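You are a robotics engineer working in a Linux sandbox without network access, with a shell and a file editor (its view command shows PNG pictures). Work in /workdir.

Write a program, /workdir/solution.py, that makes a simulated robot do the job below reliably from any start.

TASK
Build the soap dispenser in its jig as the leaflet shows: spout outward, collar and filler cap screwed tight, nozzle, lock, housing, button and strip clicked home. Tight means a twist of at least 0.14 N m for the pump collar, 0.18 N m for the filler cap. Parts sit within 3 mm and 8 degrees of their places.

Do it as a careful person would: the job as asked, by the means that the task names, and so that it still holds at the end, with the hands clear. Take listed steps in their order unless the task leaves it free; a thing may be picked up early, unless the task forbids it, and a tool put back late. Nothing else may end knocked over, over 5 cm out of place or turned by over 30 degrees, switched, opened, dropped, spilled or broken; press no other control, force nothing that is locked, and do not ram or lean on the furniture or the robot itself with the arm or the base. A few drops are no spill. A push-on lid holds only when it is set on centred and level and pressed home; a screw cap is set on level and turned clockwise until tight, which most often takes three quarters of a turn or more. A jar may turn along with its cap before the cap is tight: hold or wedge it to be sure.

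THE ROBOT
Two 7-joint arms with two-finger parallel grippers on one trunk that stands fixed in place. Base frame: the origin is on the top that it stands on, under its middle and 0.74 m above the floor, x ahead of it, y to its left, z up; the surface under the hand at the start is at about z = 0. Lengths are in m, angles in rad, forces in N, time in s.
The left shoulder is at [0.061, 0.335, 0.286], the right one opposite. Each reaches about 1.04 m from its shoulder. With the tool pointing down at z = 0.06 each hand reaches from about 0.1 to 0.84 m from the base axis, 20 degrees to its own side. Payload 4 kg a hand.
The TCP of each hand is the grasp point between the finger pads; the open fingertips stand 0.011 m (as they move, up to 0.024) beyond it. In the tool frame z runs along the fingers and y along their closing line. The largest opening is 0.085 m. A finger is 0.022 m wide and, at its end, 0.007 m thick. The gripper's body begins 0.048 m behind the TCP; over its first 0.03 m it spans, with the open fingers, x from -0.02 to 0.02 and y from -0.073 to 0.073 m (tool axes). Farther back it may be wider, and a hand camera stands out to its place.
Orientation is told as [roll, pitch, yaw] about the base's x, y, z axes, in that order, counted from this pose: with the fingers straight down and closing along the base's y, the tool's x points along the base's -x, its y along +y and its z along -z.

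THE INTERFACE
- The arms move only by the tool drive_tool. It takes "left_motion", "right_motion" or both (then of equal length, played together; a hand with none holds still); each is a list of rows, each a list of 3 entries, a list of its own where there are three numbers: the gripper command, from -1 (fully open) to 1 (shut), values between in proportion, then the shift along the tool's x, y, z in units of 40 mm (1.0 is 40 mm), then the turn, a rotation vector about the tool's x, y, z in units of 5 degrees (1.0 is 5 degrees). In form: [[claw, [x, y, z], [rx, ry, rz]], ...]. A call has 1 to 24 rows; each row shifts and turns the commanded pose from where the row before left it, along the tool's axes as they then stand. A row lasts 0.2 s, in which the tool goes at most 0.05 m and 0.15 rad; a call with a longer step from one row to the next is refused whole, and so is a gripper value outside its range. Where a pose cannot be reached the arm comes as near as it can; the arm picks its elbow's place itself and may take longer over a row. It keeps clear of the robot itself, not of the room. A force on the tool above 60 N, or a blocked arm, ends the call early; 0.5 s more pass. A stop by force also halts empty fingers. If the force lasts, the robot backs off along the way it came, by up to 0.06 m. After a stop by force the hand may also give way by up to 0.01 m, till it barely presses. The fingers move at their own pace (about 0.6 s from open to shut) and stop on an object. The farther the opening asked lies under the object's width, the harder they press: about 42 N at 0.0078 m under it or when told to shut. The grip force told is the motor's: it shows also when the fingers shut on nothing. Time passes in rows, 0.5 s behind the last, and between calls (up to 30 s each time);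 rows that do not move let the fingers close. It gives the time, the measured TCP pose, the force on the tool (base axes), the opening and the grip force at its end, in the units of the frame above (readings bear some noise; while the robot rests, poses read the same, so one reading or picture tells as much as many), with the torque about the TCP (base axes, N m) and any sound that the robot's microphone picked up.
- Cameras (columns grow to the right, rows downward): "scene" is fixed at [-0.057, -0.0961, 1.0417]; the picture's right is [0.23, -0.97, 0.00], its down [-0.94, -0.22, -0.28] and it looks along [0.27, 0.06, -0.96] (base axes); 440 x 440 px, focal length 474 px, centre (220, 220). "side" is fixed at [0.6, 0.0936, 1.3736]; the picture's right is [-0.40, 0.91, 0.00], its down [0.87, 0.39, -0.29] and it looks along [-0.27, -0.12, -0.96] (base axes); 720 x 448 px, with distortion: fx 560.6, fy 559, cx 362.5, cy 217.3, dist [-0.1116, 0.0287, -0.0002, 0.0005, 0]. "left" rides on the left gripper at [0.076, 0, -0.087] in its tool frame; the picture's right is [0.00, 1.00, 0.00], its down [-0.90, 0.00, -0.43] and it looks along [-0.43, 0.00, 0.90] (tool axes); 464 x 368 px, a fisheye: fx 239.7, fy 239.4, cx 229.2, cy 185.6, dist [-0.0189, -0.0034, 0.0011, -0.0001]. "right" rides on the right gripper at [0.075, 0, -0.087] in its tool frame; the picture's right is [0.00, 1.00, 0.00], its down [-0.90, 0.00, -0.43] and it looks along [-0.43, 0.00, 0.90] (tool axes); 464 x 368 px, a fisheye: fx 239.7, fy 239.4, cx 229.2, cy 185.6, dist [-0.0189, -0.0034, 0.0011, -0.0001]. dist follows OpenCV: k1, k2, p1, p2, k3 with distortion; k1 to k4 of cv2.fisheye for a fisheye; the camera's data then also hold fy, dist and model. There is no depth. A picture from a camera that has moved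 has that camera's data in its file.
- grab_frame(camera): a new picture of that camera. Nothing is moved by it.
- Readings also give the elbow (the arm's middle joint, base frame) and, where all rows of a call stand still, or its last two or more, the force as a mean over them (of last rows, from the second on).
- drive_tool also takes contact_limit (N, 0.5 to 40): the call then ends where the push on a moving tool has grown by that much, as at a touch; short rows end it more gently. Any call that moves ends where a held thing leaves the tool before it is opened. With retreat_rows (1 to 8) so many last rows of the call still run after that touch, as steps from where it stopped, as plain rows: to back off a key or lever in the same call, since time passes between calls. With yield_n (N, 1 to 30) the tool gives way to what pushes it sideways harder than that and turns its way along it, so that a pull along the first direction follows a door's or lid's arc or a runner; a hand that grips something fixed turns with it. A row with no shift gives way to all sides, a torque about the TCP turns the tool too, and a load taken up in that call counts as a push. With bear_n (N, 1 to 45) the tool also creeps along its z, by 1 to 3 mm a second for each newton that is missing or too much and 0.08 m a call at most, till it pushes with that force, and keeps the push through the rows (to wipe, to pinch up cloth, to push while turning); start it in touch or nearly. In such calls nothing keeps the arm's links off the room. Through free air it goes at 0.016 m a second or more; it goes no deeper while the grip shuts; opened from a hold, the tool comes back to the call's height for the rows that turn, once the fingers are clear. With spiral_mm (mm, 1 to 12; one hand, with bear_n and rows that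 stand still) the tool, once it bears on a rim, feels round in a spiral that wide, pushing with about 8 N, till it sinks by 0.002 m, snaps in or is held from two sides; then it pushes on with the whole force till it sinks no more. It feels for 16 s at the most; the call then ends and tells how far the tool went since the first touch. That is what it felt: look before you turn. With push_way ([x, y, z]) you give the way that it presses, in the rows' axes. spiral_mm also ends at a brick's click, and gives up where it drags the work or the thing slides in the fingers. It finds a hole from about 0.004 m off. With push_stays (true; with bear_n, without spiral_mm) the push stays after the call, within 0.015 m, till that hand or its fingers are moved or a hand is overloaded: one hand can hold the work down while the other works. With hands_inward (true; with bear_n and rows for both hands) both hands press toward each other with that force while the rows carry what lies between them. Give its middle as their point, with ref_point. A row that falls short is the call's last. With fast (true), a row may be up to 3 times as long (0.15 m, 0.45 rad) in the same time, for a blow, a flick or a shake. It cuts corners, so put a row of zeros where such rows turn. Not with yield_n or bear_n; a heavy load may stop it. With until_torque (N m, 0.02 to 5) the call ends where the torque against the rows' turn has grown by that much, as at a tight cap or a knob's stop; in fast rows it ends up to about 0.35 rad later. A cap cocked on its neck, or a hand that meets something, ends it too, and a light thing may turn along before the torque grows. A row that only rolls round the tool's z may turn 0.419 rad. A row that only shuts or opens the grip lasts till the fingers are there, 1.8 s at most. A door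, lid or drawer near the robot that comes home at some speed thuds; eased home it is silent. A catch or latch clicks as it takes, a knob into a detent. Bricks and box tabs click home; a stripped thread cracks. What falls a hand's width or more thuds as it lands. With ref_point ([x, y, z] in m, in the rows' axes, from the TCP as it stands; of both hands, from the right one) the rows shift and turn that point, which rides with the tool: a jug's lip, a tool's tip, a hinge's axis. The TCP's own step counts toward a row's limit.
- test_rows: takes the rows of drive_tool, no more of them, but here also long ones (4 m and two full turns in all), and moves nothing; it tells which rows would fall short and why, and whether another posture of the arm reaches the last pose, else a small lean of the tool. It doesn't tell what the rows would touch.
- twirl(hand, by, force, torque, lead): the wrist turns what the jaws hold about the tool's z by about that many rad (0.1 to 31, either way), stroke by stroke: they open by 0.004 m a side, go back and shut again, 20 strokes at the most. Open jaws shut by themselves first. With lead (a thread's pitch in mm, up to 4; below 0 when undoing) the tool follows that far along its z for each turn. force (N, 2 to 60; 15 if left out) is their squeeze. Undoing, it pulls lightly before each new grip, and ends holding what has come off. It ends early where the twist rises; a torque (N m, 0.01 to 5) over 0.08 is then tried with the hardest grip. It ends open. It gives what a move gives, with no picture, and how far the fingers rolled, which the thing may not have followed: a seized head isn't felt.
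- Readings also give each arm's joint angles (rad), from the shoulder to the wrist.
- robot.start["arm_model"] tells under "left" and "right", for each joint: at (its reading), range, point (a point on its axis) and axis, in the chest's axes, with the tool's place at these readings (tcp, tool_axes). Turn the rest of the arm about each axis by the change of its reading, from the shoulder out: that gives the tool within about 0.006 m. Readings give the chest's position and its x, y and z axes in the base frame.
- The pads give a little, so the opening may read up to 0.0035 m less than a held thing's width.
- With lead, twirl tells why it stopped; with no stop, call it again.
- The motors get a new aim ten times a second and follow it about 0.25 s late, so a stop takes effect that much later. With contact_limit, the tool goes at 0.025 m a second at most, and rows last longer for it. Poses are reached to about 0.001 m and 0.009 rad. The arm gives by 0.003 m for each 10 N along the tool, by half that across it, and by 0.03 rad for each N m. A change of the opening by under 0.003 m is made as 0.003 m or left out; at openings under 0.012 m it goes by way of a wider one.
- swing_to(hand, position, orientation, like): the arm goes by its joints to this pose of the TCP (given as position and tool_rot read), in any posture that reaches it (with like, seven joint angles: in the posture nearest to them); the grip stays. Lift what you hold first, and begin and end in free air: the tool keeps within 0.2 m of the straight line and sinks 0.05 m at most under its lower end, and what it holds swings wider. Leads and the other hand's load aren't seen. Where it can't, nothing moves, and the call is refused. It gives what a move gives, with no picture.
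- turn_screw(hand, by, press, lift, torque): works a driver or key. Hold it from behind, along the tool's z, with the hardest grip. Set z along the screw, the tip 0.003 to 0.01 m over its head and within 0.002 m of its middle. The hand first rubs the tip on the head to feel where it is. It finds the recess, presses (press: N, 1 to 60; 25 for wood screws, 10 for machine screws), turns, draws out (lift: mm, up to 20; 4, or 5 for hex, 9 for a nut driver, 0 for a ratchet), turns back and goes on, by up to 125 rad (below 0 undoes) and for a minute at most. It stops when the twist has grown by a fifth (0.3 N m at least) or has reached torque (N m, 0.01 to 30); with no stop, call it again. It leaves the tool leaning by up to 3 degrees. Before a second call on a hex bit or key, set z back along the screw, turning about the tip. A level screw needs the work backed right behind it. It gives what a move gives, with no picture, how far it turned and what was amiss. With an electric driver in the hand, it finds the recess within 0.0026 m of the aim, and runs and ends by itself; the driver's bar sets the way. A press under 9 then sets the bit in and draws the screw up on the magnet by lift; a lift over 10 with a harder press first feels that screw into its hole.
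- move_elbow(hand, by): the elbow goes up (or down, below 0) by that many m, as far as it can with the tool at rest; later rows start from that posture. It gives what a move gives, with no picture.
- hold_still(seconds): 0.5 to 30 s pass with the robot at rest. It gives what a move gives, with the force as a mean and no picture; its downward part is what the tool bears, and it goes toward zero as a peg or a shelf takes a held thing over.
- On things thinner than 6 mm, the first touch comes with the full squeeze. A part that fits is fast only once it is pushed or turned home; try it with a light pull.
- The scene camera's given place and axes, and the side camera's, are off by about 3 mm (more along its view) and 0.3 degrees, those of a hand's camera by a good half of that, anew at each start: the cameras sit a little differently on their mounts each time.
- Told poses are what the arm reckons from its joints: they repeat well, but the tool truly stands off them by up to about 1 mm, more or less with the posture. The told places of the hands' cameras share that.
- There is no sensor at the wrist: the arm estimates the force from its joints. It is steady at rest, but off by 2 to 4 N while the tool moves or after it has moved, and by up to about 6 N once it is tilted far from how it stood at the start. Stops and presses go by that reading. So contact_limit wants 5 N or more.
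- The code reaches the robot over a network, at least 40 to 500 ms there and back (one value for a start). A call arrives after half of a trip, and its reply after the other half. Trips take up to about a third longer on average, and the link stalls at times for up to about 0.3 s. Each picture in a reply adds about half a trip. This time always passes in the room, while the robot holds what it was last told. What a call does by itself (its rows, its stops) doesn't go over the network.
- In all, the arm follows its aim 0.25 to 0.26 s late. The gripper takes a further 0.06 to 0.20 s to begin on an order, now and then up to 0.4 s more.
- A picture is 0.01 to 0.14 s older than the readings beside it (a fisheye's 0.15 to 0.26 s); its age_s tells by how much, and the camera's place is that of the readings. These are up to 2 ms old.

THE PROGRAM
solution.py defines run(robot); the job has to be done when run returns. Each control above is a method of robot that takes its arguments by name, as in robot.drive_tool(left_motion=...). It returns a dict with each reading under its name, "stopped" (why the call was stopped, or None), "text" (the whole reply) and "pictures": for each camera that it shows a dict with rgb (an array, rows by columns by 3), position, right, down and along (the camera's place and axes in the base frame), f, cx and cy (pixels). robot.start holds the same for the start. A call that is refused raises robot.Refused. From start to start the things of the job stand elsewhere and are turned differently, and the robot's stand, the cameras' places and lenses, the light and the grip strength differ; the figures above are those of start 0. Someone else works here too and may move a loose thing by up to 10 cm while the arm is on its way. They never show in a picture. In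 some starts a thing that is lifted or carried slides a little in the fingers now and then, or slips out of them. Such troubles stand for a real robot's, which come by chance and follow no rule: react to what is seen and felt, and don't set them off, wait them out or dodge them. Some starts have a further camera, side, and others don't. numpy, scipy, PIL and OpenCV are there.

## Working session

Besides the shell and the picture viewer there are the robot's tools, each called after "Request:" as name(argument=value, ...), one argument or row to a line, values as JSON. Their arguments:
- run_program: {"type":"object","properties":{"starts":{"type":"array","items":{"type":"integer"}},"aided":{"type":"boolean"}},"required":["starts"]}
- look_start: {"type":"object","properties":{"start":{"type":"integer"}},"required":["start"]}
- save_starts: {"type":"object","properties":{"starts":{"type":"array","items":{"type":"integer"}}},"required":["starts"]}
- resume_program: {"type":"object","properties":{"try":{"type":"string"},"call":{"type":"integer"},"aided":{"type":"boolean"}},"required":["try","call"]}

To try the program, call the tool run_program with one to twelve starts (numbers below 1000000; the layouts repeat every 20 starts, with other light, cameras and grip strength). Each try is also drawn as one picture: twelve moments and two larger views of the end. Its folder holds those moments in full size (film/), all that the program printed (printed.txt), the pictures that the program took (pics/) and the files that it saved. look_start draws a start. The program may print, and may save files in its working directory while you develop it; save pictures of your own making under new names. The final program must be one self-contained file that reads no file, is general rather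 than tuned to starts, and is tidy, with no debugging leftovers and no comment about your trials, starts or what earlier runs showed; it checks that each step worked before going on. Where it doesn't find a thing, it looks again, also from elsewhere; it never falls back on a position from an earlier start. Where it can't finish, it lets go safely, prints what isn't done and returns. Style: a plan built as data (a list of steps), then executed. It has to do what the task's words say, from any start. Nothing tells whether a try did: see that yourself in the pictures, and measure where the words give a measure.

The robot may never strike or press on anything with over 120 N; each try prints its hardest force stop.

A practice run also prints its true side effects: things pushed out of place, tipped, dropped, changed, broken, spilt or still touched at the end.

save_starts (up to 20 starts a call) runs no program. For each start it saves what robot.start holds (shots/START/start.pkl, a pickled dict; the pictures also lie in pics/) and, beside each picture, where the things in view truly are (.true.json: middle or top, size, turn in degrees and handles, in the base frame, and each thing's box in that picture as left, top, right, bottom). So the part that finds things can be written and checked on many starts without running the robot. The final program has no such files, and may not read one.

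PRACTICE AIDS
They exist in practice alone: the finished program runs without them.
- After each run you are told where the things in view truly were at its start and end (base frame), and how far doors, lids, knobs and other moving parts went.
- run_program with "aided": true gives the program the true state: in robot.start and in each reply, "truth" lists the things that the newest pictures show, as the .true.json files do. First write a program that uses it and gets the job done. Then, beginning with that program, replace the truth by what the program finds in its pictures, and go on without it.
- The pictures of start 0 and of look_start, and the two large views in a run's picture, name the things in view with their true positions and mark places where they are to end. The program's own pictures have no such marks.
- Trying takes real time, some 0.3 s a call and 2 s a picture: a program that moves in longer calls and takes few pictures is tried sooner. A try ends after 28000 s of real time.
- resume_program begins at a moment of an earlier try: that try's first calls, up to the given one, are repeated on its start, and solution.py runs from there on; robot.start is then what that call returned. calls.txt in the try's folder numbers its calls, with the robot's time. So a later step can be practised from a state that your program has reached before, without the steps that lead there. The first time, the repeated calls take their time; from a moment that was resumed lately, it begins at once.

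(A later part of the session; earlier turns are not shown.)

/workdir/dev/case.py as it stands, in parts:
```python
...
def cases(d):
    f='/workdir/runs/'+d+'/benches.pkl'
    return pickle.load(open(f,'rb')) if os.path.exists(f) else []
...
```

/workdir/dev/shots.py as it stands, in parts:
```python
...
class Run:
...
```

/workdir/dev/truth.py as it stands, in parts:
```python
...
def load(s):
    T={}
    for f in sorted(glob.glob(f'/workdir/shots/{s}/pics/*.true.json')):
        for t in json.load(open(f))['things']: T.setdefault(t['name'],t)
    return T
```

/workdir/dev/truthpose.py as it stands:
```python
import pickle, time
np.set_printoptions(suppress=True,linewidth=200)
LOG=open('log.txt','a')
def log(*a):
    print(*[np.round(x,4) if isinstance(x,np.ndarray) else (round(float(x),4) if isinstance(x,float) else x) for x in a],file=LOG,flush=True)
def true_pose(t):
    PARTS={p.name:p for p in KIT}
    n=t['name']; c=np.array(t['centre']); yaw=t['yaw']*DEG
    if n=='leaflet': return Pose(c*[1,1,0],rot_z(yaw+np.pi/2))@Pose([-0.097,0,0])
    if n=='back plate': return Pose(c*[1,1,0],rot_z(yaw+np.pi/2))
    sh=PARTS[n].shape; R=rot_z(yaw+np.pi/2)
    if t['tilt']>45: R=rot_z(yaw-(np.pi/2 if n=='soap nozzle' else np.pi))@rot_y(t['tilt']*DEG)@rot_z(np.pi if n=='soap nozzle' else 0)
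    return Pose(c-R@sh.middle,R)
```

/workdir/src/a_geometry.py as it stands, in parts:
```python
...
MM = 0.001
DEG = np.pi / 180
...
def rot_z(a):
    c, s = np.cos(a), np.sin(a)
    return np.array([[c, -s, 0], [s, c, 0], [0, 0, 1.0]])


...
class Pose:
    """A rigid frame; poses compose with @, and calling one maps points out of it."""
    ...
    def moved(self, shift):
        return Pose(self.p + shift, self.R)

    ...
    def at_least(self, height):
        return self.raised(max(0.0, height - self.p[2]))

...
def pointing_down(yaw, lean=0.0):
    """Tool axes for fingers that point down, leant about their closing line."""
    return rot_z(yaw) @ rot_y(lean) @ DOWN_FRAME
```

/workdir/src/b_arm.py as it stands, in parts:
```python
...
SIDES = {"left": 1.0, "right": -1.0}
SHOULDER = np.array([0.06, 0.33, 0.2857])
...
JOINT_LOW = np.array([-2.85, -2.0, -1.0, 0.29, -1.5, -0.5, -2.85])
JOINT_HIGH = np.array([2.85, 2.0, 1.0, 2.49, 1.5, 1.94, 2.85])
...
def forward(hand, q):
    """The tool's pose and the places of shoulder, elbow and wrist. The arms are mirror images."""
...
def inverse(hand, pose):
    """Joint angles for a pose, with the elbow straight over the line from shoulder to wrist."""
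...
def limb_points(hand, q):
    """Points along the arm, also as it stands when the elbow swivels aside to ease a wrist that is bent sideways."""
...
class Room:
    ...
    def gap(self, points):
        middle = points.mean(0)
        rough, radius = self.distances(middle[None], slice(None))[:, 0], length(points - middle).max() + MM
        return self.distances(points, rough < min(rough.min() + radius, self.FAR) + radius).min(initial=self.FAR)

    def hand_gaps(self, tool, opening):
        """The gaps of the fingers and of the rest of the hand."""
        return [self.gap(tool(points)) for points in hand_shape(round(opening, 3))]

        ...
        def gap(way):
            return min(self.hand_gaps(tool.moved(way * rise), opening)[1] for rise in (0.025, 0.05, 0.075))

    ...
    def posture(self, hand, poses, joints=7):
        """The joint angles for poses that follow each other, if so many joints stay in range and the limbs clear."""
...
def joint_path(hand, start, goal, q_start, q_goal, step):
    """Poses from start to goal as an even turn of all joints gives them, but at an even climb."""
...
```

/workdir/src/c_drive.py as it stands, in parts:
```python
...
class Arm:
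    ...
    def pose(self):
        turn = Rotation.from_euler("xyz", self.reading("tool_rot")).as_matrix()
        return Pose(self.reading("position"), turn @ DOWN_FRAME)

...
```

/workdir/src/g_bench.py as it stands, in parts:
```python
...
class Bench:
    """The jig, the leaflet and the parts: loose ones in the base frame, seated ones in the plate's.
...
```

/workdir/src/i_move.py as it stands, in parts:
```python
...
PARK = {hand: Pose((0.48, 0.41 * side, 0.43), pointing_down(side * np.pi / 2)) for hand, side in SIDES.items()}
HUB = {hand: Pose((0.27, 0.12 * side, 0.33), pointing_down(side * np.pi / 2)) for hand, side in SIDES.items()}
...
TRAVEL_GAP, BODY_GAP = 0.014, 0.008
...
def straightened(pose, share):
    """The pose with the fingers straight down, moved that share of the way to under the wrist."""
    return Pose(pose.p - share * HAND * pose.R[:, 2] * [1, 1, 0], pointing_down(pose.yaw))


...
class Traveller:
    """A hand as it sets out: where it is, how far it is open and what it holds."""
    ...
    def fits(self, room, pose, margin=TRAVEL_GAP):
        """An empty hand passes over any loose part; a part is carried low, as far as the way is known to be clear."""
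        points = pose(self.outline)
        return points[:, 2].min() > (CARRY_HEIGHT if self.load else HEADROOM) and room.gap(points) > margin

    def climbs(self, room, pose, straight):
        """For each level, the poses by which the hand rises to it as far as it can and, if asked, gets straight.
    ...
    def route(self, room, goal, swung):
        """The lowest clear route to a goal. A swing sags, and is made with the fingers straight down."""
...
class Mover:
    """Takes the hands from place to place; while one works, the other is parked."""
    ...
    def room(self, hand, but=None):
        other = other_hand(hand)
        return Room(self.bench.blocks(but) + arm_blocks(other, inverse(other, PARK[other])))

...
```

View /workdir/runs/028_start205/film.png

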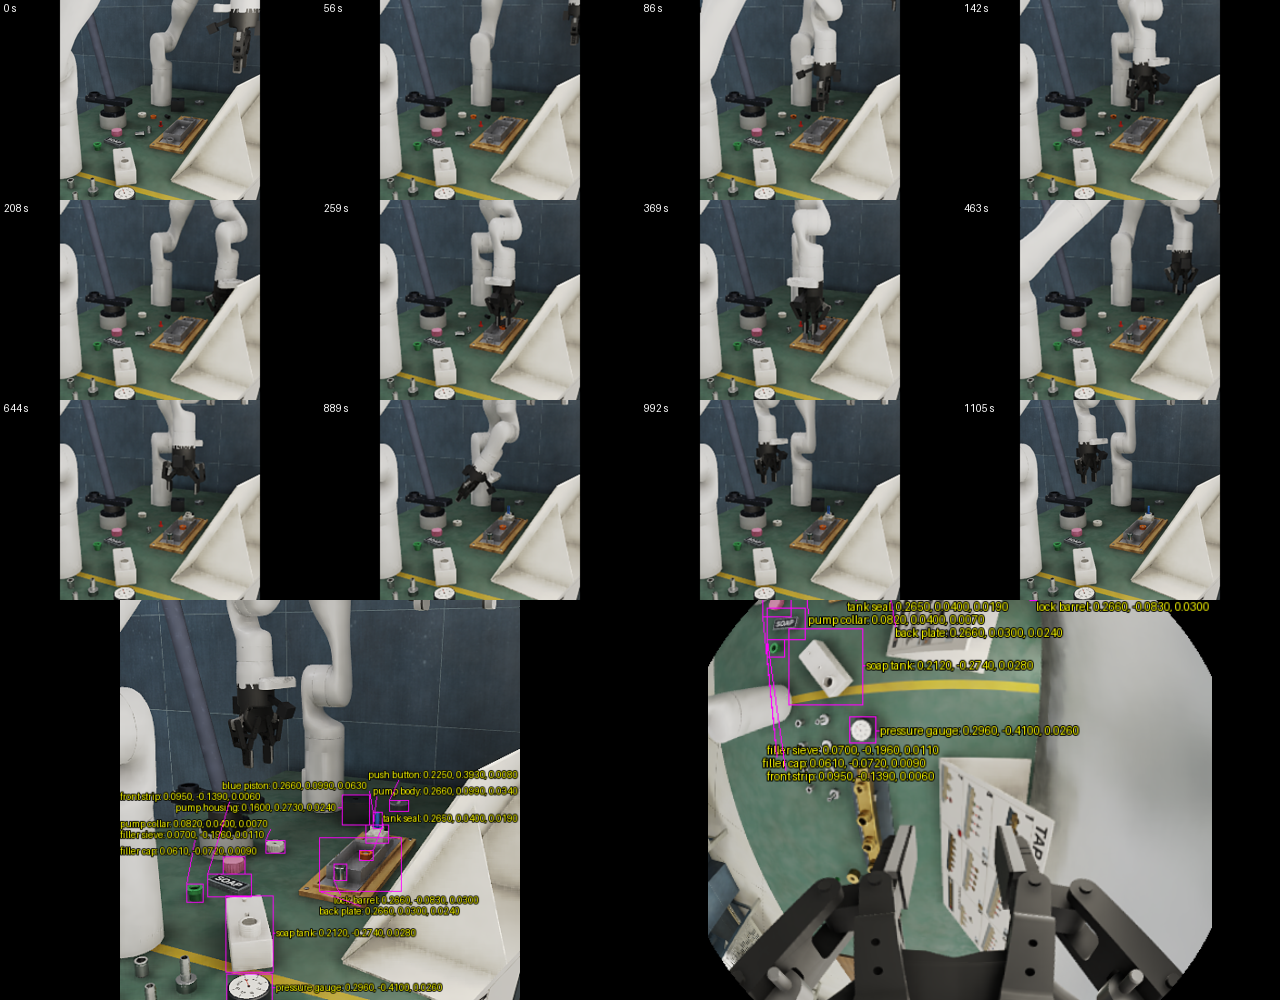

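```bash
cd /workdir; cat src/g_bench.py src/k_scout.py
```

```text
# ---------------------------------------------------------------- what is known of the workplace

class Bench:
    """The jig, the leaflet and the parts: loose ones in the base frame, seated ones in the plate's.

    upset: the parts that may lie any way up; astray: where parts were last before they went missing;
    mistaken: the places where a close look did not bear a part out.
    """

    def __init__(self):
        self.board = self.plate = self.leaflet = None
        self.loose, self.seated, self.astray = {}, {}, {}
        self.upset, self.mistaken = set(), []

    def lose(self, part):
        self.astray[part] = self.loose.pop(part)(part.shape.middle)

    def drop(self, part, place):
        self.astray[part] = place
        self.upset.add(part)

    def doubts(self, part, place):
        return sum(other is part and length((spot - place)[:2]) < 0.025 for other, spot in self.mistaken)

    def missing(self):
        return [part for part in KIT if part not in self.loose and part not in self.seated]

    def lies_in(self, step):
        """Whether a loose part rests in its seat."""
        pose, home = self.loose[step.part], self.plate @ step.seat
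        turned = step.part.ways and abs(wrap(pose.yaw - home.yaw, 2 * np.pi / step.part.ways)) > 6 * DEG
        return length(pose.p - home.p) < 0.004 and pose.tilt < 8 * DEG and not turned

    def owns(self, point):
        """Whether a place lies on this workplace, and not on the neighbour's."""
        x, y, _ = self.board.inv()(point)
        return x < 0.375 and OWN_SIDE[0] < y < OWN_SIDE[1]

    def assembly(self):
        return [(PLATE, Pose())] + [(part.shape, pose) for part, pose in self.seated.items()]

    def fixtures(self):
        found = [(ROBOT, Pose())]
        if self.board is not None:
            found += [(BOARD, self.board)] + [(shape, self.plate @ pose) for shape, pose in self.assembly()]
        return found + ([] if self.leaflet is None else [(LEAFLET, self.leaflet)])

    def things(self, but=None):
        return self.fixtures() + [(part.shape, pose) for part, pose in self.loose.items() if part is not but]

    def blocks(self, but=None):
        blocks = [block for shape, pose in self.things(but) for block in shape.blocks(pose)]
        if self.board is not None:
            blocks += [Block(self.board @ block.pose, block.half) for block in SURROUNDINGS]
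        return blocks


# ---------------------------------------------------------------- looking

SURVEY = [("right", 0.45, -0.3), ("right", 0.19, -0.3), ("right", 0.19, -0.06), ("right", 0.45, -0.06),
          ("left", 0.45, 0.38), ("left", 0.19, 0.38), ("left", 0.19, 0.16), ("left", 0.45, 0.16)]
SURVEY_SHIFTS = [(0, 0, 0), (-0.05, 0.05, 0.03), (0.04, -0.05, 0.02)]
SURVEY_HEIGHT, JIG_HEIGHT, CLOSE_HEIGHT = 0.3, 0.16, 0.11
AWKWARD = [(0.04, 25 * DEG), (0.08, 30 * DEG), (-0.03, -15 * DEG), (0.06, 45 * DEG), (-0.06, -30 * DEG)]
STRAIGHT_ABOVE = [(0.07, 0.0), (0.03, 0.0), (-0.02, 0.0)] + AWKWARD
ASLANT = [(0.0, 0.0), (0.04, 0.0), (-0.04, 0.0)] + AWKWARD
SURE, CLEAR_LEAD = 1.0, 0.15


class Scout:
    """Takes the cameras to things and keeps the bench up to date."""

    def __init__(self, mover):
        self.mover, self.bench = mover, mover.bench
        self.surveys = 0
        self.refuted = {}
        self.record = []

    def nearer_arm(self, point):
        return self.mover.take("left" if point[1] > 0 else "right")

    def survey(self):
        """Views of the whole workplace with the arms that took them, each time from other places."""
        shift, found = SURVEY_SHIFTS[self.surveys % len(SURVEY_SHIFTS)], []
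        self.surveys += 1
        for hand, x, y in SURVEY:
            arm = self.mover.take(hand)
            pose = Pose((x, y, SURVEY_HEIGHT), pointing_down(np.pi)).moved(shift)
            if self.mover.admits(arm, pose) and self.mover.reach(arm, pose):
                found.append((arm, arm.look()))
        return found

    def rolled(self, arm, height, yaws):
        """Views of the jig from over its middle, with the wrist rolled to each yaw that it can have."""
        views = []
        for yaw in yaws:
            pose = Pose(self.bench.board.p + UP * height, pointing_down(SIDES[arm.hand] * yaw * DEG))
            if self.mover.admits(arm, pose):
                if not views:
                    self.mover.travel(arm, pose)
                arm.swing(pose, inverse(arm.hand, pose))
                views.append(arm.look())
        return views

    def view_jig(self):
        """Views of the jig from its two ends; they are always taken from the same places, so as to be compared."""
        arm = self.nearer_arm(self.bench.board.p)
        arm.jaws(FULL_OPENING)
        return self.rolled(arm, JIG_HEIGHT, (90, 270))

    def get_bearings(self):
        """Finds the jig and the leaflet, calibrates both cameras on the jig, and finds the parts."""
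        bench, seen = self.bench, self.survey()
        views = [view for _, view in seen]
        bench.board = bench.plate = find_jig(views)
        bench.leaflet = find_leaflet(views, bench.board)
        for hand in reversed(SIDES):
            arm = self.mover.take(hand)
            around = self.rolled(arm, CLOSE_HEIGHT, (-10, 75, 160, 245))
            if len(around) < 3:
                raise Trouble("the hands cannot look at the jig from all sides")
            arm.mount, bench.board, bench.plate = calibrate(around, bench.board)
        for arm, view in seen:
            view.set_mount(arm.mount)
        bench.leaflet = find_leaflet(views, bench.board)
        take_stock(bench, [Spotter(view, bench) for view in views])
        self.record = self.view_jig()

    def look_from(self, arm, poses):
        """A view from the first of the poses that the hand gets to, or None."""
        for pose in islice((pose for pose in poses if self.mover.admits(arm, pose)), 8):
            if self.mover.reach(arm, pose):
                return arm.look()
        return None

    def overhead(self, arm, point, yaw, least, vantages=STRAIGHT_ABOVE):
        """A close view of a point: by this hand, from the first vantage and at this yaw, as far as there is room."""
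        turns = sorted(np.arange(-150, 181, 30) * DEG, key=abs)
        poses = [Pose(point * [1, 1, 0], rot_z(yaw + turn)) @ Pose((aside, 0, least + rise), pointing_down(0, lean))
                 for (aside, lean), turn, rise in product(vantages, turns, (0, 0.015, 0.03, 0.045, 0.06, 0.08))]
        for hand in [arm.hand] if arm.load else [arm.hand, other_hand(arm.hand)]:
            view = self.look_from(self.mover.take(hand), poses)
            if view:
                return view
        raise Trouble("no camera can get close to it")

    def jig_spotters(self):
        return [Spotter(view, self.bench, before) for view, before in zip(self.view_jig(), self.record)]

    def sweeps(self, part, surveys):
        """Sets of views in which to look for a part: round its last place, on the jig, and then everywhere."""
        bench, place = self.bench, self.bench.astray.pop(part, None)
        if place is not None:
            yield [Spotter(self.overhead(self.nearer_arm(place), place, np.pi, JIG_HEIGHT), bench)]
        if part in bench.upset:
            yield self.jig_spotters()
        for _ in range(surveys):
            spotters = [Spotter(view, bench) for _, view in self.survey()]
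            bench.loose = {other: pose for other, pose in bench.loose.items()
                           if other in bench.upset or np.isnan(verdict(spotters, other, pose))}
            yield spotters

    def search(self, part, surveys):
        """Looks for a part whose place is not known; whether it was found."""
        for spotters in self.sweeps(part, surveys):
            take_stock(self.bench, spotters)
            log('search', part.name, len(spotters), 'missing', [p.name for p in self.bench.missing()])
            if part in self.bench.loose:
                return True
            places = leftovers(self.bench, spotters, part)[:2]
            if any(self.examine(self.nearer_arm(place), part, place) for place in places):
                return True
        return False

    def find(self, part):
        """Makes sure of a part's place, and looks for others that have gone astray, as they may be in the way."""
        bench = self.bench
        for other in list(bench.astray):
            if other is not part and other in bench.missing():
                self.search(other, surveys=1)
        if part not in bench.loose and not self.search(part, surveys=len(SURVEY_SHIFTS)):
            raise Trouble("it is nowhere to be seen")

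    def inspect(self, arm, part, yaw):
        """Takes a loose part's exact pose; false if it is not where it was thought to be."""
        bench = self.bench
        middle = bench.loose[part](part.shape.middle)
        if part not in bench.upset:
            view = self.overhead(arm, middle, yaw, CLOSE_HEIGHT)
            take_stock(bench, [Spotter(view, bench)])
            if part not in bench.loose or length(bench.loose[part](part.shape.middle) - middle) > 0.02:
                return False
            fits = close_fits(view, bench, part)
            merit, pose = self.likeliest(part, fits)
            log('inspect', part.name, np.array([f[0] for f in fits]), error(part, pose))
            if merit > SURE and (part.mirrors or all(rival < merit - CLEAR_LEAD for rival, _ in fits[1:])):
                bench.loose[part] = pose
                return True
        return self.review(arm, part)

    def review(self, arm, part):
        """Forgets a loose part's pose and takes it anew; whether the part is there."""
        self.bench.lose(part)
        return self.examine(arm, part, self.bench.astray[part])

    def likeliest(self, part, fits):
        """The best fit, leaving out those with the ends the way round that the fingers have found wrong."""
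        refuted = self.refuted.get(part, np.zeros(3))
        return next((fit for fit in fits if fit[1].R[:, 2] @ refuted < 0.8), fits[0])

    def examine(self, arm, part, place):
        """Looks at a place from three sides for a part that may lie any way up; whether it is there."""
        bench = self.bench
        near_jig = Room(BOARD.blocks(bench.board)).gap(place[None] * [1, 1, 0]) < 0.03
        spotters = self.jig_spotters() if near_jig else []
        for yaw in np.array([60, 180, 300]) * DEG * SIDES[arm.hand]:
            view = self.overhead(arm, place, yaw, 0.08 + part.shape.size.max() / 2, ASLANT)
            spotters.append(Spotter(view, bench))
        for spotter in spotters:
            spotter.strike_parts(bench.loose.items())
        fits = Locator(spotters, bench, part).fits(place)
        merit, pose = self.likeliest(part, fits)
        log('examine', part.name, len(spotters), place, np.array([f[0] for f in fits[:4]]), error(part, pose))
        if not merit > SURE - 0.1 * bench.doubts(part, place):
            bench.mistaken.append((part, place))
            return False
        bench.loose[part] = pose
        bench.astray.pop(part, None)
        bench.upset.add(part)
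        return True

    def beside_jig(self, arm, over):
        """A view of a seat and of the load, which hangs over the mat beside the jig, turned as it is over the seat."""
        board, reach = self.bench.board, 0.075 + length(arm.load.part.shape.high[:2])
        near = np.sign(arm.aim.p[0] - board.p[0])
        poses = [Pose([board.p[0] + side * reach, over.p[1], rise], over.R).moved(-back * over.R[:, 0])
                 for side, rise, back in product((near, -near), np.arange(0.05, 0.2, 0.015), (0.04, 0.0))]
        return self.look_from(arm, poses) or self.overhead(arm, over.p, over.yaw, 0.085)

    def seat(self, view, step, others):
        """A part's pose in its seat, by the edges of the assembly and then by those of the part that takes it."""
        bench = self.bench
        others = [(BOARD, bench.board)] + others
        plate, fit = settle([view], bench.plate, bench.assembly(), play(2, 2, yaw=0.9), play(2, 2, 1, yaw=1.1), others)
        log('   plate', (plate.p - bench.plate.p) / MM, plate.yaw / DEG, 'sup', fit.support, fit.count)
        if fit.support < 0.2:
            raise Trouble("the assembly does not look as it should")
        bench.plate = Pose(plate.p * [1, 1, 0], plate.R)
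        if step.host:
            home = bench.seated[step.host]
            others += [(shape, plate @ pose) for shape, pose in bench.assembly() if shape is not step.host.shape]
            host, fit = settle([view], plate @ home, [(step.host.shape, Pose())],
                               play(), play(0.5, 0.5, yaw=0.3), others)
            log('   host', fit.values * 1000, 'sup', fit.support, fit.count)
            plate = host @ home.inv()
        return Pose(plate(step.seat.p) * [1, 1, 0] + UP * step.seat.p[2], plate.R)

    def in_place(self, views, step):
        """Whether the jig has changed, since it was last recorded, where a part shows in its seat, if it does."""
        part, home = step.part, self.bench.plate @ step.seat
        changed = []
        for view, before in zip(views, self.record):
            tracing = Tracing(view, home, [(part.shape, Pose())], self.bench.fixtures(), spacing=1.5)
            near = cv2.dilate(view.changes(before), np.ones((3, 3), np.uint8))
            changed += list(view.lookup(near, view.project(home(tracing.points))) > 0)
        log('   in place', part.name, sum(changed) / (len(changed) + 1e-9), len(changed), error(part, home))
        return len(changed) < 20 or np.mean(changed) > 0.25

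    def confirm(self, step):
        """Records the jig with a part in its seat, unless the part is missed there and found somewhere else."""
        bench, part, views = self.bench, step.part, self.view_jig()
        del bench.seated[part]
        if not self.in_place(views, step):
            bench.drop(part, bench.plate(step.seat.p))
            if self.search(part, surveys=1) and not bench.lies_in(step):
                raise Trouble("it is not in its seat")
        bench.loose.pop(part, None)
        bench.astray.pop(part, None)
        bench.seated[part], self.record = step.seat, views


def in_hand(view, load, spans, spreads):
    """A load as the view shows it, moved along and about its own axes, and how well it fits."""
    pose, fit = settle([view], view.tool @ load.pose, [(load.part.shape, Pose())], spans, spreads)
    return Load(load.part, view.tool.inv() @ pose, load.width), fit.support


def spun(view, bench, load):
    """A load, turned as its outline against the mat shows it if it is one that can spin in the fingers."""
    if not load.part.spins:
        return load
    spotter = Spotter(view, bench)
    poses = [load.pose.changed(play(yaw=turn)) for turn in sorted(range(-36, 37, 2), key=abs)]
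    rough = max(poses, key=lambda pose: spotter.filling(load.part, view.tool @ pose))
    return in_hand(view, Load(load.part, rough, load.width), play(), play(0.2, 0.2, 0.2, yaw=3))[0]
```

```bash
cd /workdir; sed -n '/^502\/65/,/^513/p' runs/028_start205/log.txt | cut -c1-250; sed -n '495,516p' runs/028_start205/calls.txt | cut -c1-200; cat dev/case.py; cat /tmp/c1.py; grep -n "ROBOT\b" -A8 src/f_parts.py src/d_shapes.py | head -60
```

```text
502/65/886    width 0.0305 0.0334 0.1 [ 0.268 -0.092 -0.113]
504/65/889 TROUBLE pump collar the fingers did not close on it as expected
507/65/893 travel left swing 5 4 1 z 0.13 0.155 [-0.012  0.149  0.155] 165.0 0.0 [ 0.79  0.38 -0.05  2.4  -0.56  0.88 -0.36] [ 1.95 -0.01  0.    2.46  0.    0.69 -1.69]
511/66/928 TROUBLE pump collar there is no clear way for the left hand
513/66/940 TROUBLE pump collar there is no clear way for the left hand
495 868.9 s swing_to
496 870.1 s hold_still
497 870.2 s grab_frame
498 875.9 s drive_tool
499 878.5 s swing_to
500 881.4 s drive_tool
501 884.6 s drive_tool
502 885.7 s drive_tool
503 886.9 s drive_tool
504 889.0 s drive_tool
505 890.2 s hold_still
506 891.8 s drive_tool
507 893.0 s hold_still
508 924.6 s drive_tool
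509 927.1 s swing_to
510 928.2 s hold_still
511 928.4 s grab_frame
512 938.4 s hold_still
513 939.6 s hold_still
514 949.0 s hold_still
515 950.2 s hold_still
516 959.7 s hold_still
exec(open('/workdir/dev/shots.py').read())
import time,sys
class FakeArm:
    def __init__(s,h): s.aim=PARK[h]
class FakeRig: arms={h:FakeArm(h) for h in SIDES}
def cases(d):
    f='/workdir/runs/'+d+'/benches.pkl'
    return pickle.load(open(f,'rb')) if os.path.exists(f) else []
def bench_of(c):
    B=Bench(); B.board=Pose(*c['board']); B.plate=Pose(*c['plate']); B.leaflet=c['leaflet'] and Pose(*c['leaflet'])
    B.loose={PARTS[n]:Pose(*P) for n,P in c['loose'].items()}
    B.seated={st.part:st.seat for st in PLAN if st.part.name in c['seated']}
    return B
def spotters_of(r,c,B):
    V=[r.view(k) for k in c['views']]; nj=len(V)-3
    sp=[Spotter(v,B,r.view(c['record'][i]) if i<nj else None) for i,v in enumerate(V)]
    for s in sp: s.strike_parts(B.loose.items())
    return sp
def truth_of(sp,name):
    return next((s.view.truth[name] for s in sp[::-1] if name in s.view.truth),None)
def seat_of(B,part): return B.plate@next(st.seat for st in PLAN if st.part is part)
def describe(g):
    return g and '%s %s %s lean %.0f w %.1f'%(g.load.part.name,g.hand,'direct' if g.landing is None else 'land tilt %.0f'%((g.landing@g.load.pose).tilt/DEG),180-g.tool.tilt/DEG,g.load.width/MM)
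def locate(sp,B,part,place): return Locator(sp,B,part).fits(place)
def tidied(part,P): return part.tidied(P)
exec(open('/workdir/dev/case.py').read())
for a in sys.argv[1:]:
    d,pic=a.split(':'); r=Run(d); c=next(c for c in cases(d) if c['pic']==int(pic)); B=bench_of(c); part=PARTS[c['part']]
    sp=spotters_of(r,c,B); F=locate(sp,B,part,c['place']); P=F[0][1]; B.loose[part]=P
    print(a,part.name,'rel',(P.p-B.board.p)/MM,'abs',P.p,'tilt',P.tilt/DEG,'axes z',P.R[2])
    pl=Planner(Mover(FakeRig,B))
    room=pl.mover.room('left',but=part); print('  gap',room.gap(P(part.shape.points))/MM,[(o.name,round(Room(o.shape.blocks(B.loose[o])).gap(P(part.shape.points))/MM)) for o in pl.neighbours(part)])
    ps=list(pinches(part,P)); print('  pinches',len(ps),'with hold',sum(p[3] is not None for p in ps),'righting',sum(p[3] is not None and p[0]<8 for p in ps))
    from collections import Counter
    print('  ',Counter((round(p[2].width/MM),round(180-p[1].tilt/DEG),p[0]<8,p[3] is not None) for p in ps))
    tk=list(pl.takes(part,P,SIDES)); print('  takes',len(tk),Counter((round(t[1].load.width/MM),t[1].hand,round(180-t[1].tool.tilt/DEG),round(t[0])) for t in tk))
    t0=time.time(); print('  ',describe(pl.choose(part,seat_of(B,part),SIDES)),time.time()-t0)
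src/f_parts.py:5:ROBOT = Shape(post(53, 0, 85), brick(96, 32, 75, 130, (-24, 0, 0)), brick(111, 30, 100, 1200, (-89, 0, 0)),
src/f_parts.py-6-              *[post(50, 0, 340, at=(60, 330 * side, 0)) for side in SIDES.values()])
src/f_parts.py-7-BOARD = Shape(brick(56, 150, 0, 10), Solid([(34.7, 10), (39.7, 10), (39.7, 16), (34.7, 16)], box=(0, 92)),
src/f_parts.py-8-              *[post(3.9, 10, 11.5, at=(46 * i, 140.4 * j, 0)) for i, j in CORNERS])
src/f_parts.py-9-PLATE = Shape(brick(33, 125, 10, 14),
src/f_parts.py-10-              Solid([(25.5, 14), (29.7, 14), (29.7, 37.4), (27.9, 37.4), (25.5, 33)], (0, -32.35, 0), (0, 37.6)),
src/f_parts.py-11-              brick(25.5, 3, 14, 24, (0, -77, 0)),
src/f_parts.py-12-              Solid([(17.4, 14), (26, 14), (26, 19.8), (23.2, 26.2), (19.25, 26.2), (17.4, 21.8)],
src/f_parts.py-13-                    (0, 70.3, 0), (0, 0)),
```

```bash
cd /workdir; export OMP_NUM_THREADS=1 OPENBLAS_NUM_THREADS=1; cat dev/shots.py; cat > /tmp/d1.py <<'E'
exec(open('/workdir/dev/case.py').read())
d='028_start205'; r=Run(d); cs=cases(d); print([(c['pic'],c['part']) for c in cs])
S=pickle.load(open('runs/'+d+'/shots.pkl','rb')); s=S[-1]; pose=Pose(s[2],s[3]); print(pose.p,pose.yaw/DEG,s[4])
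B=Bench(); B.board=B.plate=Pose((0.266,0.03,0)); 
m=Mover(FakeRig,B); room=m.room('left')
q=inverse('left',pose); print(q, JOINT_LOW,JOINT_HIGH)
t=Traveller('left',pose,q,s[4])
for z in (0.13,0.155,0.17,0.2,0.25,0.31,0.4):
    p=Pose([*pose.p[:2],z],pose.R); print(z,room.gap(p(t.outline)),room.hand_gaps(p,s[4]),room.posture('left',[p]) is not None, room.gap(limb_points('left',inverse('left',p))))
for g in (HUB['left'],PARK['left']):
  for sw in (False,True): print(sw,t.route(room,g,sw) is not None)
E
python3 /tmp/d1.py
```

```text
exec(open('/workdir/dev/vis.py').read())
import pickle,re
PARTS={p.name:p for p in KIT}
def log(*a): pass
def error(*a): return ''
class Run:
    def __init__(s,d):
        s.d=d if d.startswith('/') else '/workdir/runs/'+d; s.S=pickle.load(open(s.d+'/shots.pkl','rb')); s.files=sorted(glob.glob(s.d+'/pics/*.png'),key=lambda f:int(os.path.basename(f).split('_')[0])); s.files=[f for f in s.files if not os.path.basename(f).startswith('000_')]
        s.lines=[(int(l.split('/')[1]),l.split(' ',1)[1].strip()) for l in open(s.d+'/log.txt')]
    def view(s,k):
        n,h,p,R,w,mp,mR,load,truth=s.S[k-1]; v=View(loadpic(s.files[k-1]),Pose(p,R),w,Pose(mp,mR)); v.hand=h; v.name='%s#%d'%(s.d.split('start')[1],k)
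        v.load=load and Load(PARTS[load[0]],Pose(load[1],load[2]),w); v.truth={t['name']:t for t in truth or []}; return v
    def find(s,word): return [(k,t) for k,t in s.lines if t.startswith(word)]
    def jig(s):
        t=s.find('calib')[-1][1]; return Pose(np.array([float(x) for x in re.findall(r'\[([^\]]*)\]',t)[3].split()])*MM)
def crop(v,point,r,size=200,pix=()):
    return cv2.resize(draw(v,pix,size/2/r,(v.project(point),r)),(size,size))
def show(tiles,n): save('/workdir/pics/t.png',grid(tiles,n))
[]
[-0.01  0.15  0.15] 164.89771180702607 0.0492
[ 1.95 -0.01  0.    2.46  0.    0.7  -1.69] [-2.85 -2.   -1.    0.29 -1.5  -0.5  -2.85] [2.85 2.   1.   2.49 1.5  1.94 2.85]
0.13 0.04375890076958433 [np.float64(0.06627976235168495), np.float64(0.04375890076958433)] False 0.11776604307249691
0.155 0.04375890076958433 [np.float64(0.0795372198133915), np.float64(0.04375890076958433)] True 0.11776604307249697
0.17 0.04375890076958433 [np.float64(0.08071547931836133), np.float64(0.04375890076958433)] True 0.11776604307249688
0.2 0.04375890076958433 [np.float64(0.08071547931836133), np.float64(0.04375890076958433)] True 0.11776604307249686
0.25 0.04375890076958433 [np.float64(0.08071547931836133), np.float64(0.04375890076958433)] True 0.11776604307249697
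0.31 0.04375890076958433 [np.float64(0.08071547931836133), np.float64(0.04375890076958433)] True 0.11776604307249691
0.4 0.04375890076958433 [np.float64(0.08071547931836133), np.float64(0.04375890076958433)] True 0.11776604307249691
False False
True False
False False
True False
```

```bash
cd /workdir; export OMP_NUM_THREADS=1 OPENBLAS_NUM_THREADS=1; cat >> /tmp/d1.py <<'E'
g=HUB['left']; qg=inverse('left',g)
for p in joint_path('left',pose,g,q,qg,0.045)[::2]: print(p.p,round(p.yaw/DEG),round(room.gap(p(t.outline))/MM,1))
for roll in (-2.4,-1.2,0,1.2,2.4):
    qq=qg.copy(); qq[6]=roll; h=forward('left',qq)[0]; print(roll,h.yaw/DEG,[t.route(room,h,sw) is not None for sw in (0,1)])
E
python3 /tmp/d1.py | tail -n 22; cat dev/mock.py
```

```text
[ 1.95 -0.01  0.    2.46  0.    0.7  -1.69] [-2.85 -2.   -1.    0.29 -1.5  -0.5  -2.85] [2.85 2.   1.   2.49 1.5  1.94 2.85]
0.13 0.04375890076958433 [np.float64(0.06627976235168495), np.float64(0.04375890076958433)] False 0.11776604307249691
0.155 0.04375890076958433 [np.float64(0.0795372198133915), np.float64(0.04375890076958433)] True 0.11776604307249697
0.17 0.04375890076958433 [np.float64(0.08071547931836133), np.float64(0.04375890076958433)] True 0.11776604307249688
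0.2 0.04375890076958433 [np.float64(0.08071547931836133), np.float64(0.04375890076958433)] True 0.11776604307249686
0.25 0.04375890076958433 [np.float64(0.08071547931836133), np.float64(0.04375890076958433)] True 0.11776604307249697
0.31 0.04375890076958433 [np.float64(0.08071547931836133), np.float64(0.04375890076958433)] True 0.11776604307249691
0.4 0.04375890076958433 [np.float64(0.08071547931836133), np.float64(0.04375890076958433)] True 0.11776604307249691
False False
True False
False False
True False
[0.01 0.13 0.17] 157 22.6
[0.05 0.09 0.21] 142 3.3
[0.11 0.07 0.24] 127 27.3
[0.18 0.08 0.28] 112 90.3
[0.24 0.1  0.31] 97 120.0
-2.4 -87.49012916860242 [False, False]
-1.2 -156.2450645843012 [False, False]
0 135.00000000000003 [False, False]
1.2 66.24506458430122 [False, False]
2.4 -2.5098708313975786 [False, False]
"""Kinematic mock: runs planner and mover on true layouts without pictures."""
import pickle,os,sys,time,glob
D=os.environ.get('MK','/tmp/mk'); os.makedirs(D,exist_ok=True); os.chdir(D); open('log.txt','w')
sys.path.insert(0,'/workdir/dev'); from truth import load
for f in sorted(glob.glob('/workdir/src/*.py'))+['/workdir/dev/hooks.py']: exec(compile(open(f).read(),f,'exec'))
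_s=open('/workdir/dev/truthpose.py').read(); exec(_s[_s.index('def true_pose'):])
JIGS=eval(open('/workdir/dev/jigs.txt').read()) if os.path.exists('/workdir/dev/jigs.txt') else {}
class R:
    class Refused(Exception): pass
    def __init__(s,S):
        s.start=pickle.load(open(f'/workdir/shots/{S}/start.pkl','rb')); s.r=dict(s.start); s.r['text']=''; s.r['stopped']=None
    def swing_to(s,hand,position,orientation,like):
        s.r[hand+'_position']=position; s.r[hand+'_tool_rot']=orientation; s.r[hand+'_joint angles']=like; s.r['t']+=4; return s.r
    def test_rows(s,**k):
        assert all(0<len(v)<=24 for v in k.values()),[len(v) for v in k.values()]; return {'text':'every row is in reach'}
    def drive_tool(s,**k):
        for h in SIDES:
            for c,d,t in k.get(h+'_motion',[]):
                assert np.linalg.norm(d)<=1.25 and np.linalg.norm(t)*np.pi/36<=0.15,(d,t)
                M=Rotation.from_euler('xyz',s.r[h+'_tool_rot']).as_matrix()@DOWN_FRAME
                s.r[h+'_position']=np.array(s.r[h+'_position'])+M@d*0.04; M=M@rot_about(np.array(t)*np.pi/36); s.r[h+'_tool_rot']=Rotation.from_matrix(M@DOWN_FRAME).as_euler('xyz')
                q=inverse(h,Pose(s.r[h+'_position'],M)); s.r['t']+=0.2
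                if 1: s.r[h+'_joint angles']=q
                w=(1-c)/2*0.085; s.r[h+'_width']=max(w,W[0]); s.r[h+'_gripper_force']=20.*(w<W[0])
        s.r['t']+=0.7
        return s.r
    def twirl(s,**k): return {**s.r,'stopped':'twist','fingers rolled':18}
    def hold_still(s,**k): return s.r
W=[0]; ATTEMPTS=1
def layout(S,rng=None):
    T=load(S); names={p.name:p for p in KIT}
    J=true_pose(T['back plate']) if 'back plate' in T else Pose([*JIGS[S],0])
    L=true_pose(T['leaflet']) if 'leaflet' in T else Pose(J.p+[0.178,0,0])
    loose={names[n]:true_pose(t) for n,t in T.items() if n in names}
    for p,P in loose.items():
        if p is NOZZLE: P=Pose(P(p.shape.middle),P.R@rot_z(0))@Pose(-p.shape.middle)
        loose[p]=P.raised(-P(p.shape.points)[:,2].min())
    return J,L,loose
def bearings(self):
    self.survey(); b=self.bench; b.board,b.leaflet,b.loose=layout(S); b.plate=b.board
    for hand in reversed(SIDES):
        n=len(self.rolled(self.mover.take(hand),CLOSE_HEIGHT,(-10,75,160,245)))
        if n<4: print('rolls',hand,n)
    self.record=self.view_jig(); assert len(self.record)==2
def inspect(self,arm,part,yaw):
    self.overhead(arm,self.bench.loose[part](part.shape.middle),yaw,0.11); return True
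Scout.get_bearings=bearings; Scout.inspect=inspect; Arm.look=lambda s:type('V',(),{'tool':s.pose,'opening':s.width})
in_hand=lambda v,l,a,b:(l,1); spun=lambda v,b,l:l
Scout.seat=lambda s,v,st,o:s.bench.plate@st.seat; Scout.in_place=lambda *a:True
Scout.search=lambda *a,**k:False
_press=Worker.press
def press(s,arm,home): arm.clicked=True
Worker.press=press
_pick=Worker.pick
def pick(s,arm,grip):
    W[0]=grip.load.width; p=grip.load.part; room=s.mover.room(arm.hand,p)
    g=min(room.hand_gaps(grip.tool,grip.opening)[0],room.hand_gaps(grip.tool,W[0])[0])
    if grip.landing or g<0.006: OUT.append('%s:%s%s g%.0f'%(p.name.split()[1],arm.hand[0],' L%.0f/%.0f'%(np.arccos(-grip.tool.R[2,2])/DEG,np.arccos(-grip.landing.R[2,2])/DEG) if grip.landing else '',g/MM))
    _pick(s,arm,grip)
Worker.pick=pick
if __name__=='__main__':
  for S in map(int,sys.argv[1:]):
    try: layout(S)
    except KeyError: continue
    OUT=[]; t0=time.time(); r=R(S); NOW['n']=0; print('==',S,end=' '); run(r); print('   t %.0f calls %d cpu %.0f'%(r.r['t'],NOW['n'],time.time()-t0),'; '.join(OUT))
```

```bash
cd /workdir; export OMP_NUM_THREADS=1 OPENBLAS_NUM_THREADS=1; cat > /tmp/d2.py <<'E'
exec(open('/workdir/dev/case.py').read())
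from collections import Counter
rng=np.random.default_rng(int(sys.argv[1]))
def in_front(hand,pose,z=0.33):
    shoulder=SHOULDER*[1,SIDES[hand],0]
    turn=rot_z(SIDES[hand]*(inverse(hand,pose)[0]-inverse(hand,HUB[hand])[0]))
    flat=straightened(pose,1)
    return (Pose(shoulder,turn)@flat.moved(-shoulder)).at_least(z)
C=Counter(); t0=time.time()
while time.time()-t0<200:
    B=Bench(); jx=rng.choice([0.266,0.316,0.366,0.416]); jy=rng.choice([-0.07,-0.02,0.03,0.08,0.13]); B.board=B.plate=Pose((jx,jy,0))
    B.leaflet=Pose((jx+rng.uniform(0.12,0.19),jy+rng.uniform(-0.1,0.1),0),rot_z(rng.uniform(-0.2,0.05)))
    m=Mover(FakeRig,B); hand=rng.choice(['left','right']); room=m.room(hand)
    near=rng.random()<0.7
    pose=Pose((rng.uniform(-0.05,0.15) if near else rng.uniform(0.15,0.65),rng.uniform(-0.45,0.45),rng.uniform(0.08,0.19)),pointing_down(rng.uniform(-np.pi,np.pi),rng.choice([0,0,0,25,-30,45])*DEG))
    q=inverse(hand,pose); t=Traveller(hand,pose,q,0.06)
    if not(room.posture(hand,[pose]) and t.fits(room,pose,TRAVEL_GAP+0.002)): continue
    hub=HUB[hand]
    def way(a,b):
        t=Traveller(hand,a,inverse(hand,a),0.06); return t.route(room,b,True) is not None
    if way(pose,hub): C['direct']+=1; continue
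    if t.route(room,hub,False): C['rows']+=1; continue
    f=in_front(hand,pose)
    a,b=way(pose,f),way(f,hub)
    C[('via',a,b)]+=1
    if not(a and b): print(hand,pose.p,round(pose.yaw/DEG),round(180-pose.tilt/DEG),q,a,b,'climb',[c is not None for c in t.climbs(room,pose,True)][-1],'fq',inverse(hand,f))
print(C)
E
python3 /tmp/d2.py 1 > /tmp/o1.txt & python3 /tmp/d2.py 2 > /tmp/o2.txt; wait; tail -n 1 /tmp/o1.txt /tmp/o2.txt; grep -c "climb False" /tmp/o1.txt; grep "climb True" /tmp/o1.txt | head -n 40; grep -n "LEAFLET" src/*.py
```

```text
==> /tmp/o1.txt <==
Counter({'direct': 3262, ('via', False, True): 60, ('via', True, True): 50, 'rows': 44})

==> /tmp/o2.txt <==
Counter({'direct': 3279, ('via', True, True): 64, ('via', False, True): 64, 'rows': 48})
0
left [-0.01  0.13  0.17] 167 45 [ 2.64  0.43  0.    2.24  0.54  1.17 -2.8 ] False True climb True fq [ 0.79  0.03  0.    1.75  0.    1.36 -2.41]
left [-0.03  0.16  0.17] -15 30 [2.64 0.23 0.   2.33 0.41 1.03 0.46] False True climb True fq [ 0.79 -0.09  0.    1.87  0.    1.36  0.76]
right [-0.04 -0.12  0.11] 169 0 [ 2.01  0.19  0.    2.46  0.    0.5  -2.2 ] False True climb True fq [ 0.79 -0.19  0.    1.95  0.    1.38 -2.2 ]
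right [-0.04 -0.27  0.11] -38 30 [ 2.56  0.4   0.    2.39 -0.05  0.87 -0.03] False True climb True fq [ 0.79 -0.08  0.    1.87  0.    1.36 -0.07]
right [-0.04 -0.12  0.13] 78 0 [2.01 0.15 0.   2.41 0.   0.57 2.5 ] False True climb True fq [ 0.79 -0.17  0.    1.94  0.    1.38  2.5 ]
right [-0.01 -0.12  0.14] 2 0 [1.9  0.09 0.   2.43 0.   0.62 1.28] False True climb True fq [ 0.79 -0.21  0.    1.96  0.    1.39  1.28]
right [-0.01 -0.13  0.17] 164 0 [ 1.92 -0.01  0.    2.39  0.    0.75 -2.2 ] False True climb True fq [ 0.79 -0.23  0.    1.98  0.    1.39 -2.2 ]
left [-0.01  0.15  0.18] 63 0 [ 1.95 -0.09  0.    2.41  0.    0.82  0.1 ] False True climb True fq [ 0.79 -0.29  0.    2.02  0.    1.41  0.1 ]
left [-0.03  0.14  0.12] -64 0 [2.01 0.12 0.   2.48 0.   0.54 2.26] False True climb True fq [ 0.79 -0.24  0.    1.98  0.    1.39  2.26]
left [-0.04  0.25  0.12] 62 30 [ 2.25  0.37  0.    2.35 -0.11  0.94 -0.09] False True climb True fq [ 0.79 -0.06  0.    1.84  0.    1.36 -0.18]
right [-0.05 -0.13  0.17] -168 25 [ 2.52  0.22  0.    2.24  0.38  1.01 -2.56] False True climb True fq [ 0.79 -0.04  0.    1.83  0.    1.36 -2.3 ]
right [ 0.   -0.12  0.17] -142 45 [ 2.81  0.31  0.    2.46  0.77  1.02 -2.78] False True climb True fq [ 0.79 -0.16  0.    1.93  0.    1.37 -2.15]
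left [-0.02  0.13  0.14] -74 0 [1.96 0.06 0.   2.43 0.   0.64 2.48] False True climb True fq [ 0.79 -0.22  0.    1.98  0.    1.39  2.48]
left [-0.04  0.13  0.11] -23 30 [2.61 0.4  0.   2.37 0.59 0.8  0.42] False True climb True fq [ 0.79 -0.07  0.    1.85  0.    1.36  0.93]
right [-0.04 -0.2   0.18] 2 30 [2.69 0.2  0.   2.27 0.26 1.16 0.33] False True climb True fq [ 0.79 -0.06  0.    1.85  0.    1.36  0.49]
left [-0.04  0.12  0.19] 148 45 [ 2.83  0.34  0.    2.28  0.63  1.17 -2.72] False True climb True fq [ 0.79 -0.02  0.    1.81  0.    1.36 -2.27]
right [ 0.02 -0.11  0.11] 150 0 [ 1.73  0.17  0.    2.47  0.    0.5  -2.26] False True climb True fq [ 0.79 -0.2   0.    1.96  0.    1.38 -2.26]
left [0.07 0.12 0.15] 13 0 [1.53 0.03 0.   2.44 0.   0.68 1.39] False True climb True fq [ 0.79 -0.24  0.    1.99  0.    1.4   1.39]
left [-0.02  0.13  0.16] 163 0 [ 1.96  0.02  0.    2.38  0.    0.74 -1.66] False True climb True fq [ 0.79 -0.21  0.    1.97  0.    1.39 -1.66]
left [0.04 0.11 0.12] -56 0 [1.67 0.14 0.   2.46 0.   0.54 2.45] False True climb True fq [ 0.79 -0.22  0.    1.97  0.    1.39  2.45]
left [-0.01  0.14  0.15] -17 30 [2.55 0.25 0.   2.36 0.51 0.94 0.51] False True climb True fq [ 0.79 -0.11  0.    1.88  0.    1.36  0.9 ]
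right [-0.04 -0.11  0.15] 41 30 [2.65 0.24 0.   2.42 0.7  0.82 0.63] False True climb True fq [ 0.79 -0.15  0.    1.92  0.    1.37  1.2 ]
left [-0.04  0.12  0.14] -37 0 [2.01 0.13 0.   2.4  0.   0.61 1.77] False True climb True fq [ 0.79 -0.18  0.    1.94  0.    1.38  1.77]
left [-0.03  0.13  0.15] 29 0 [2.01 0.06 0.   2.42 0.   0.66 0.62] False True climb True fq [ 0.79 -0.21  0.    1.97  0.    1.39  0.62]
left [-0.03  0.12  0.11] -77 0 [1.96 0.19 0.   2.46 0.   0.5  2.53] False True climb True fq [ 0.79 -0.19  0.    1.95  0.    1.38  2.53]
right [-0.05 -0.26  0.1 ] -49 30 [ 2.4   0.46  0.    2.37 -0.08  0.83 -0.05] False True climb True fq [ 0.79 -0.06  0.    1.84  0.    1.36 -0.11]
right [-0.01 -0.14  0.14] -15 0 [1.91 0.07 0.   2.48 0.   0.6  0.98] False True climb True fq [ 0.79 -0.25  0.    1.99  0.    1.4   0.98]
left [0.04 0.12 0.15] 8 0 [1.67 0.04 0.   2.44 0.   0.66 1.33] False True climb True fq [ 0.79 -0.24  0.    1.99  0.    1.39  1.33]
right [ 0.07 -0.1   0.19] 0 0 [ 1.52 -0.    0.    2.3   0.    0.84  1.62] False True climb True fq [ 0.79 -0.18  0.    1.94  0.    1.38  1.62]
left [0.08 0.1  0.17] 1 0 [1.48 0.04 0.   2.35 0.   0.75 1.65] False True climb True fq [ 0.79 -0.19  0.    1.95  0.    1.38  1.65]
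left [-0.05  0.17  0.11] 11 30 [2.52 0.45 0.   2.24 0.25 0.95 0.22] False True climb True fq [0.79 0.03 0.   1.76 0.   1.36 0.42]
left [-0.03  0.14  0.15] 163 0 [ 2.    0.04  0.    2.44  0.    0.66 -1.7 ] False True climb True fq [ 0.79 -0.24  0.    1.99  0.    1.39 -1.7 ]
right [-0.   -0.12  0.12] 139 0 [ 1.85  0.14  0.    2.48  0.    0.53 -2.56] False True climb True fq [ 0.79 -0.22  0.    1.98  0.    1.39 -2.56]
right [ 0.05 -0.11  0.18] -12 0 [ 1.63 -0.01  0.    2.36  0.    0.79  1.31] False True climb True fq [ 0.79 -0.21  0.    1.97  0.    1.39  1.31]
right [-0.04 -0.15  0.14] -148 25 [ 2.65  0.2   0.    2.43  0.53  0.81 -2.51] False True climb True fq [ 0.79 -0.16  0.    1.93  0.    1.37 -2.09]
left [-0.04  0.15  0.14] -57 0 [2.07 0.05 0.   2.45 0.   0.64 2.06] False True climb True fq [ 0.79 -0.24  0.    1.99  0.    1.39  2.06]
right [-0.02 -0.11  0.15] 130 0 [ 1.91  0.07  0.    2.39  0.    0.68 -2.79] False True climb True fq [ 0.79 -0.19  0.    1.95  0.    1.38 -2.79]
left [0.03 0.12 0.13] 175 0 [ 1.74  0.11  0.    2.49  0.    0.54 -1.64] False True climb True fq [ 0.79 -0.24  0.    1.99  0.    1.4  -1.64]
left [-0.03  0.14  0.14] 164 0 [ 2.02  0.08  0.    2.46  0.    0.59 -1.73] False True climb True fq [ 0.79 -0.24  0.    1.98  0.    1.39 -1.73]
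left [-0.03  0.12  0.19] -66 0 [ 1.96 -0.02  0.    2.33  0.    0.83  2.33] False True climb True fq [ 0.79 -0.21  0.    1.96  0.    1.38  2.33]
src/f_parts.py:17:LEAFLET_FACE = brick(149, 210, -3, 0, (74.5, 0, 134.5), rot_y(-60 * DEG))
src/f_parts.py:18:LEAFLET = Shape(LEAFLET_FACE, brick(96.5, 210, 0, 4, (96.5, 0, 0)), brick(50, 210, 0, 150, (143, 0, 0)))
src/g_bench.py:48:        return found + ([] if self.leaflet is None else [(LEAFLET, self.leaflet)])
src/h_find.py:89:    front = [view for view in views if (pose @ LEAFLET_FACE.pose).inv()(view.pose.p)[2] > 0.05]
src/h_find.py:90:    return settle(front, pose, [(Shape(LEAFLET_FACE), Pose())], play(8, 12, yaw=2.3), play(10, 10, yaw=3))[0]
```

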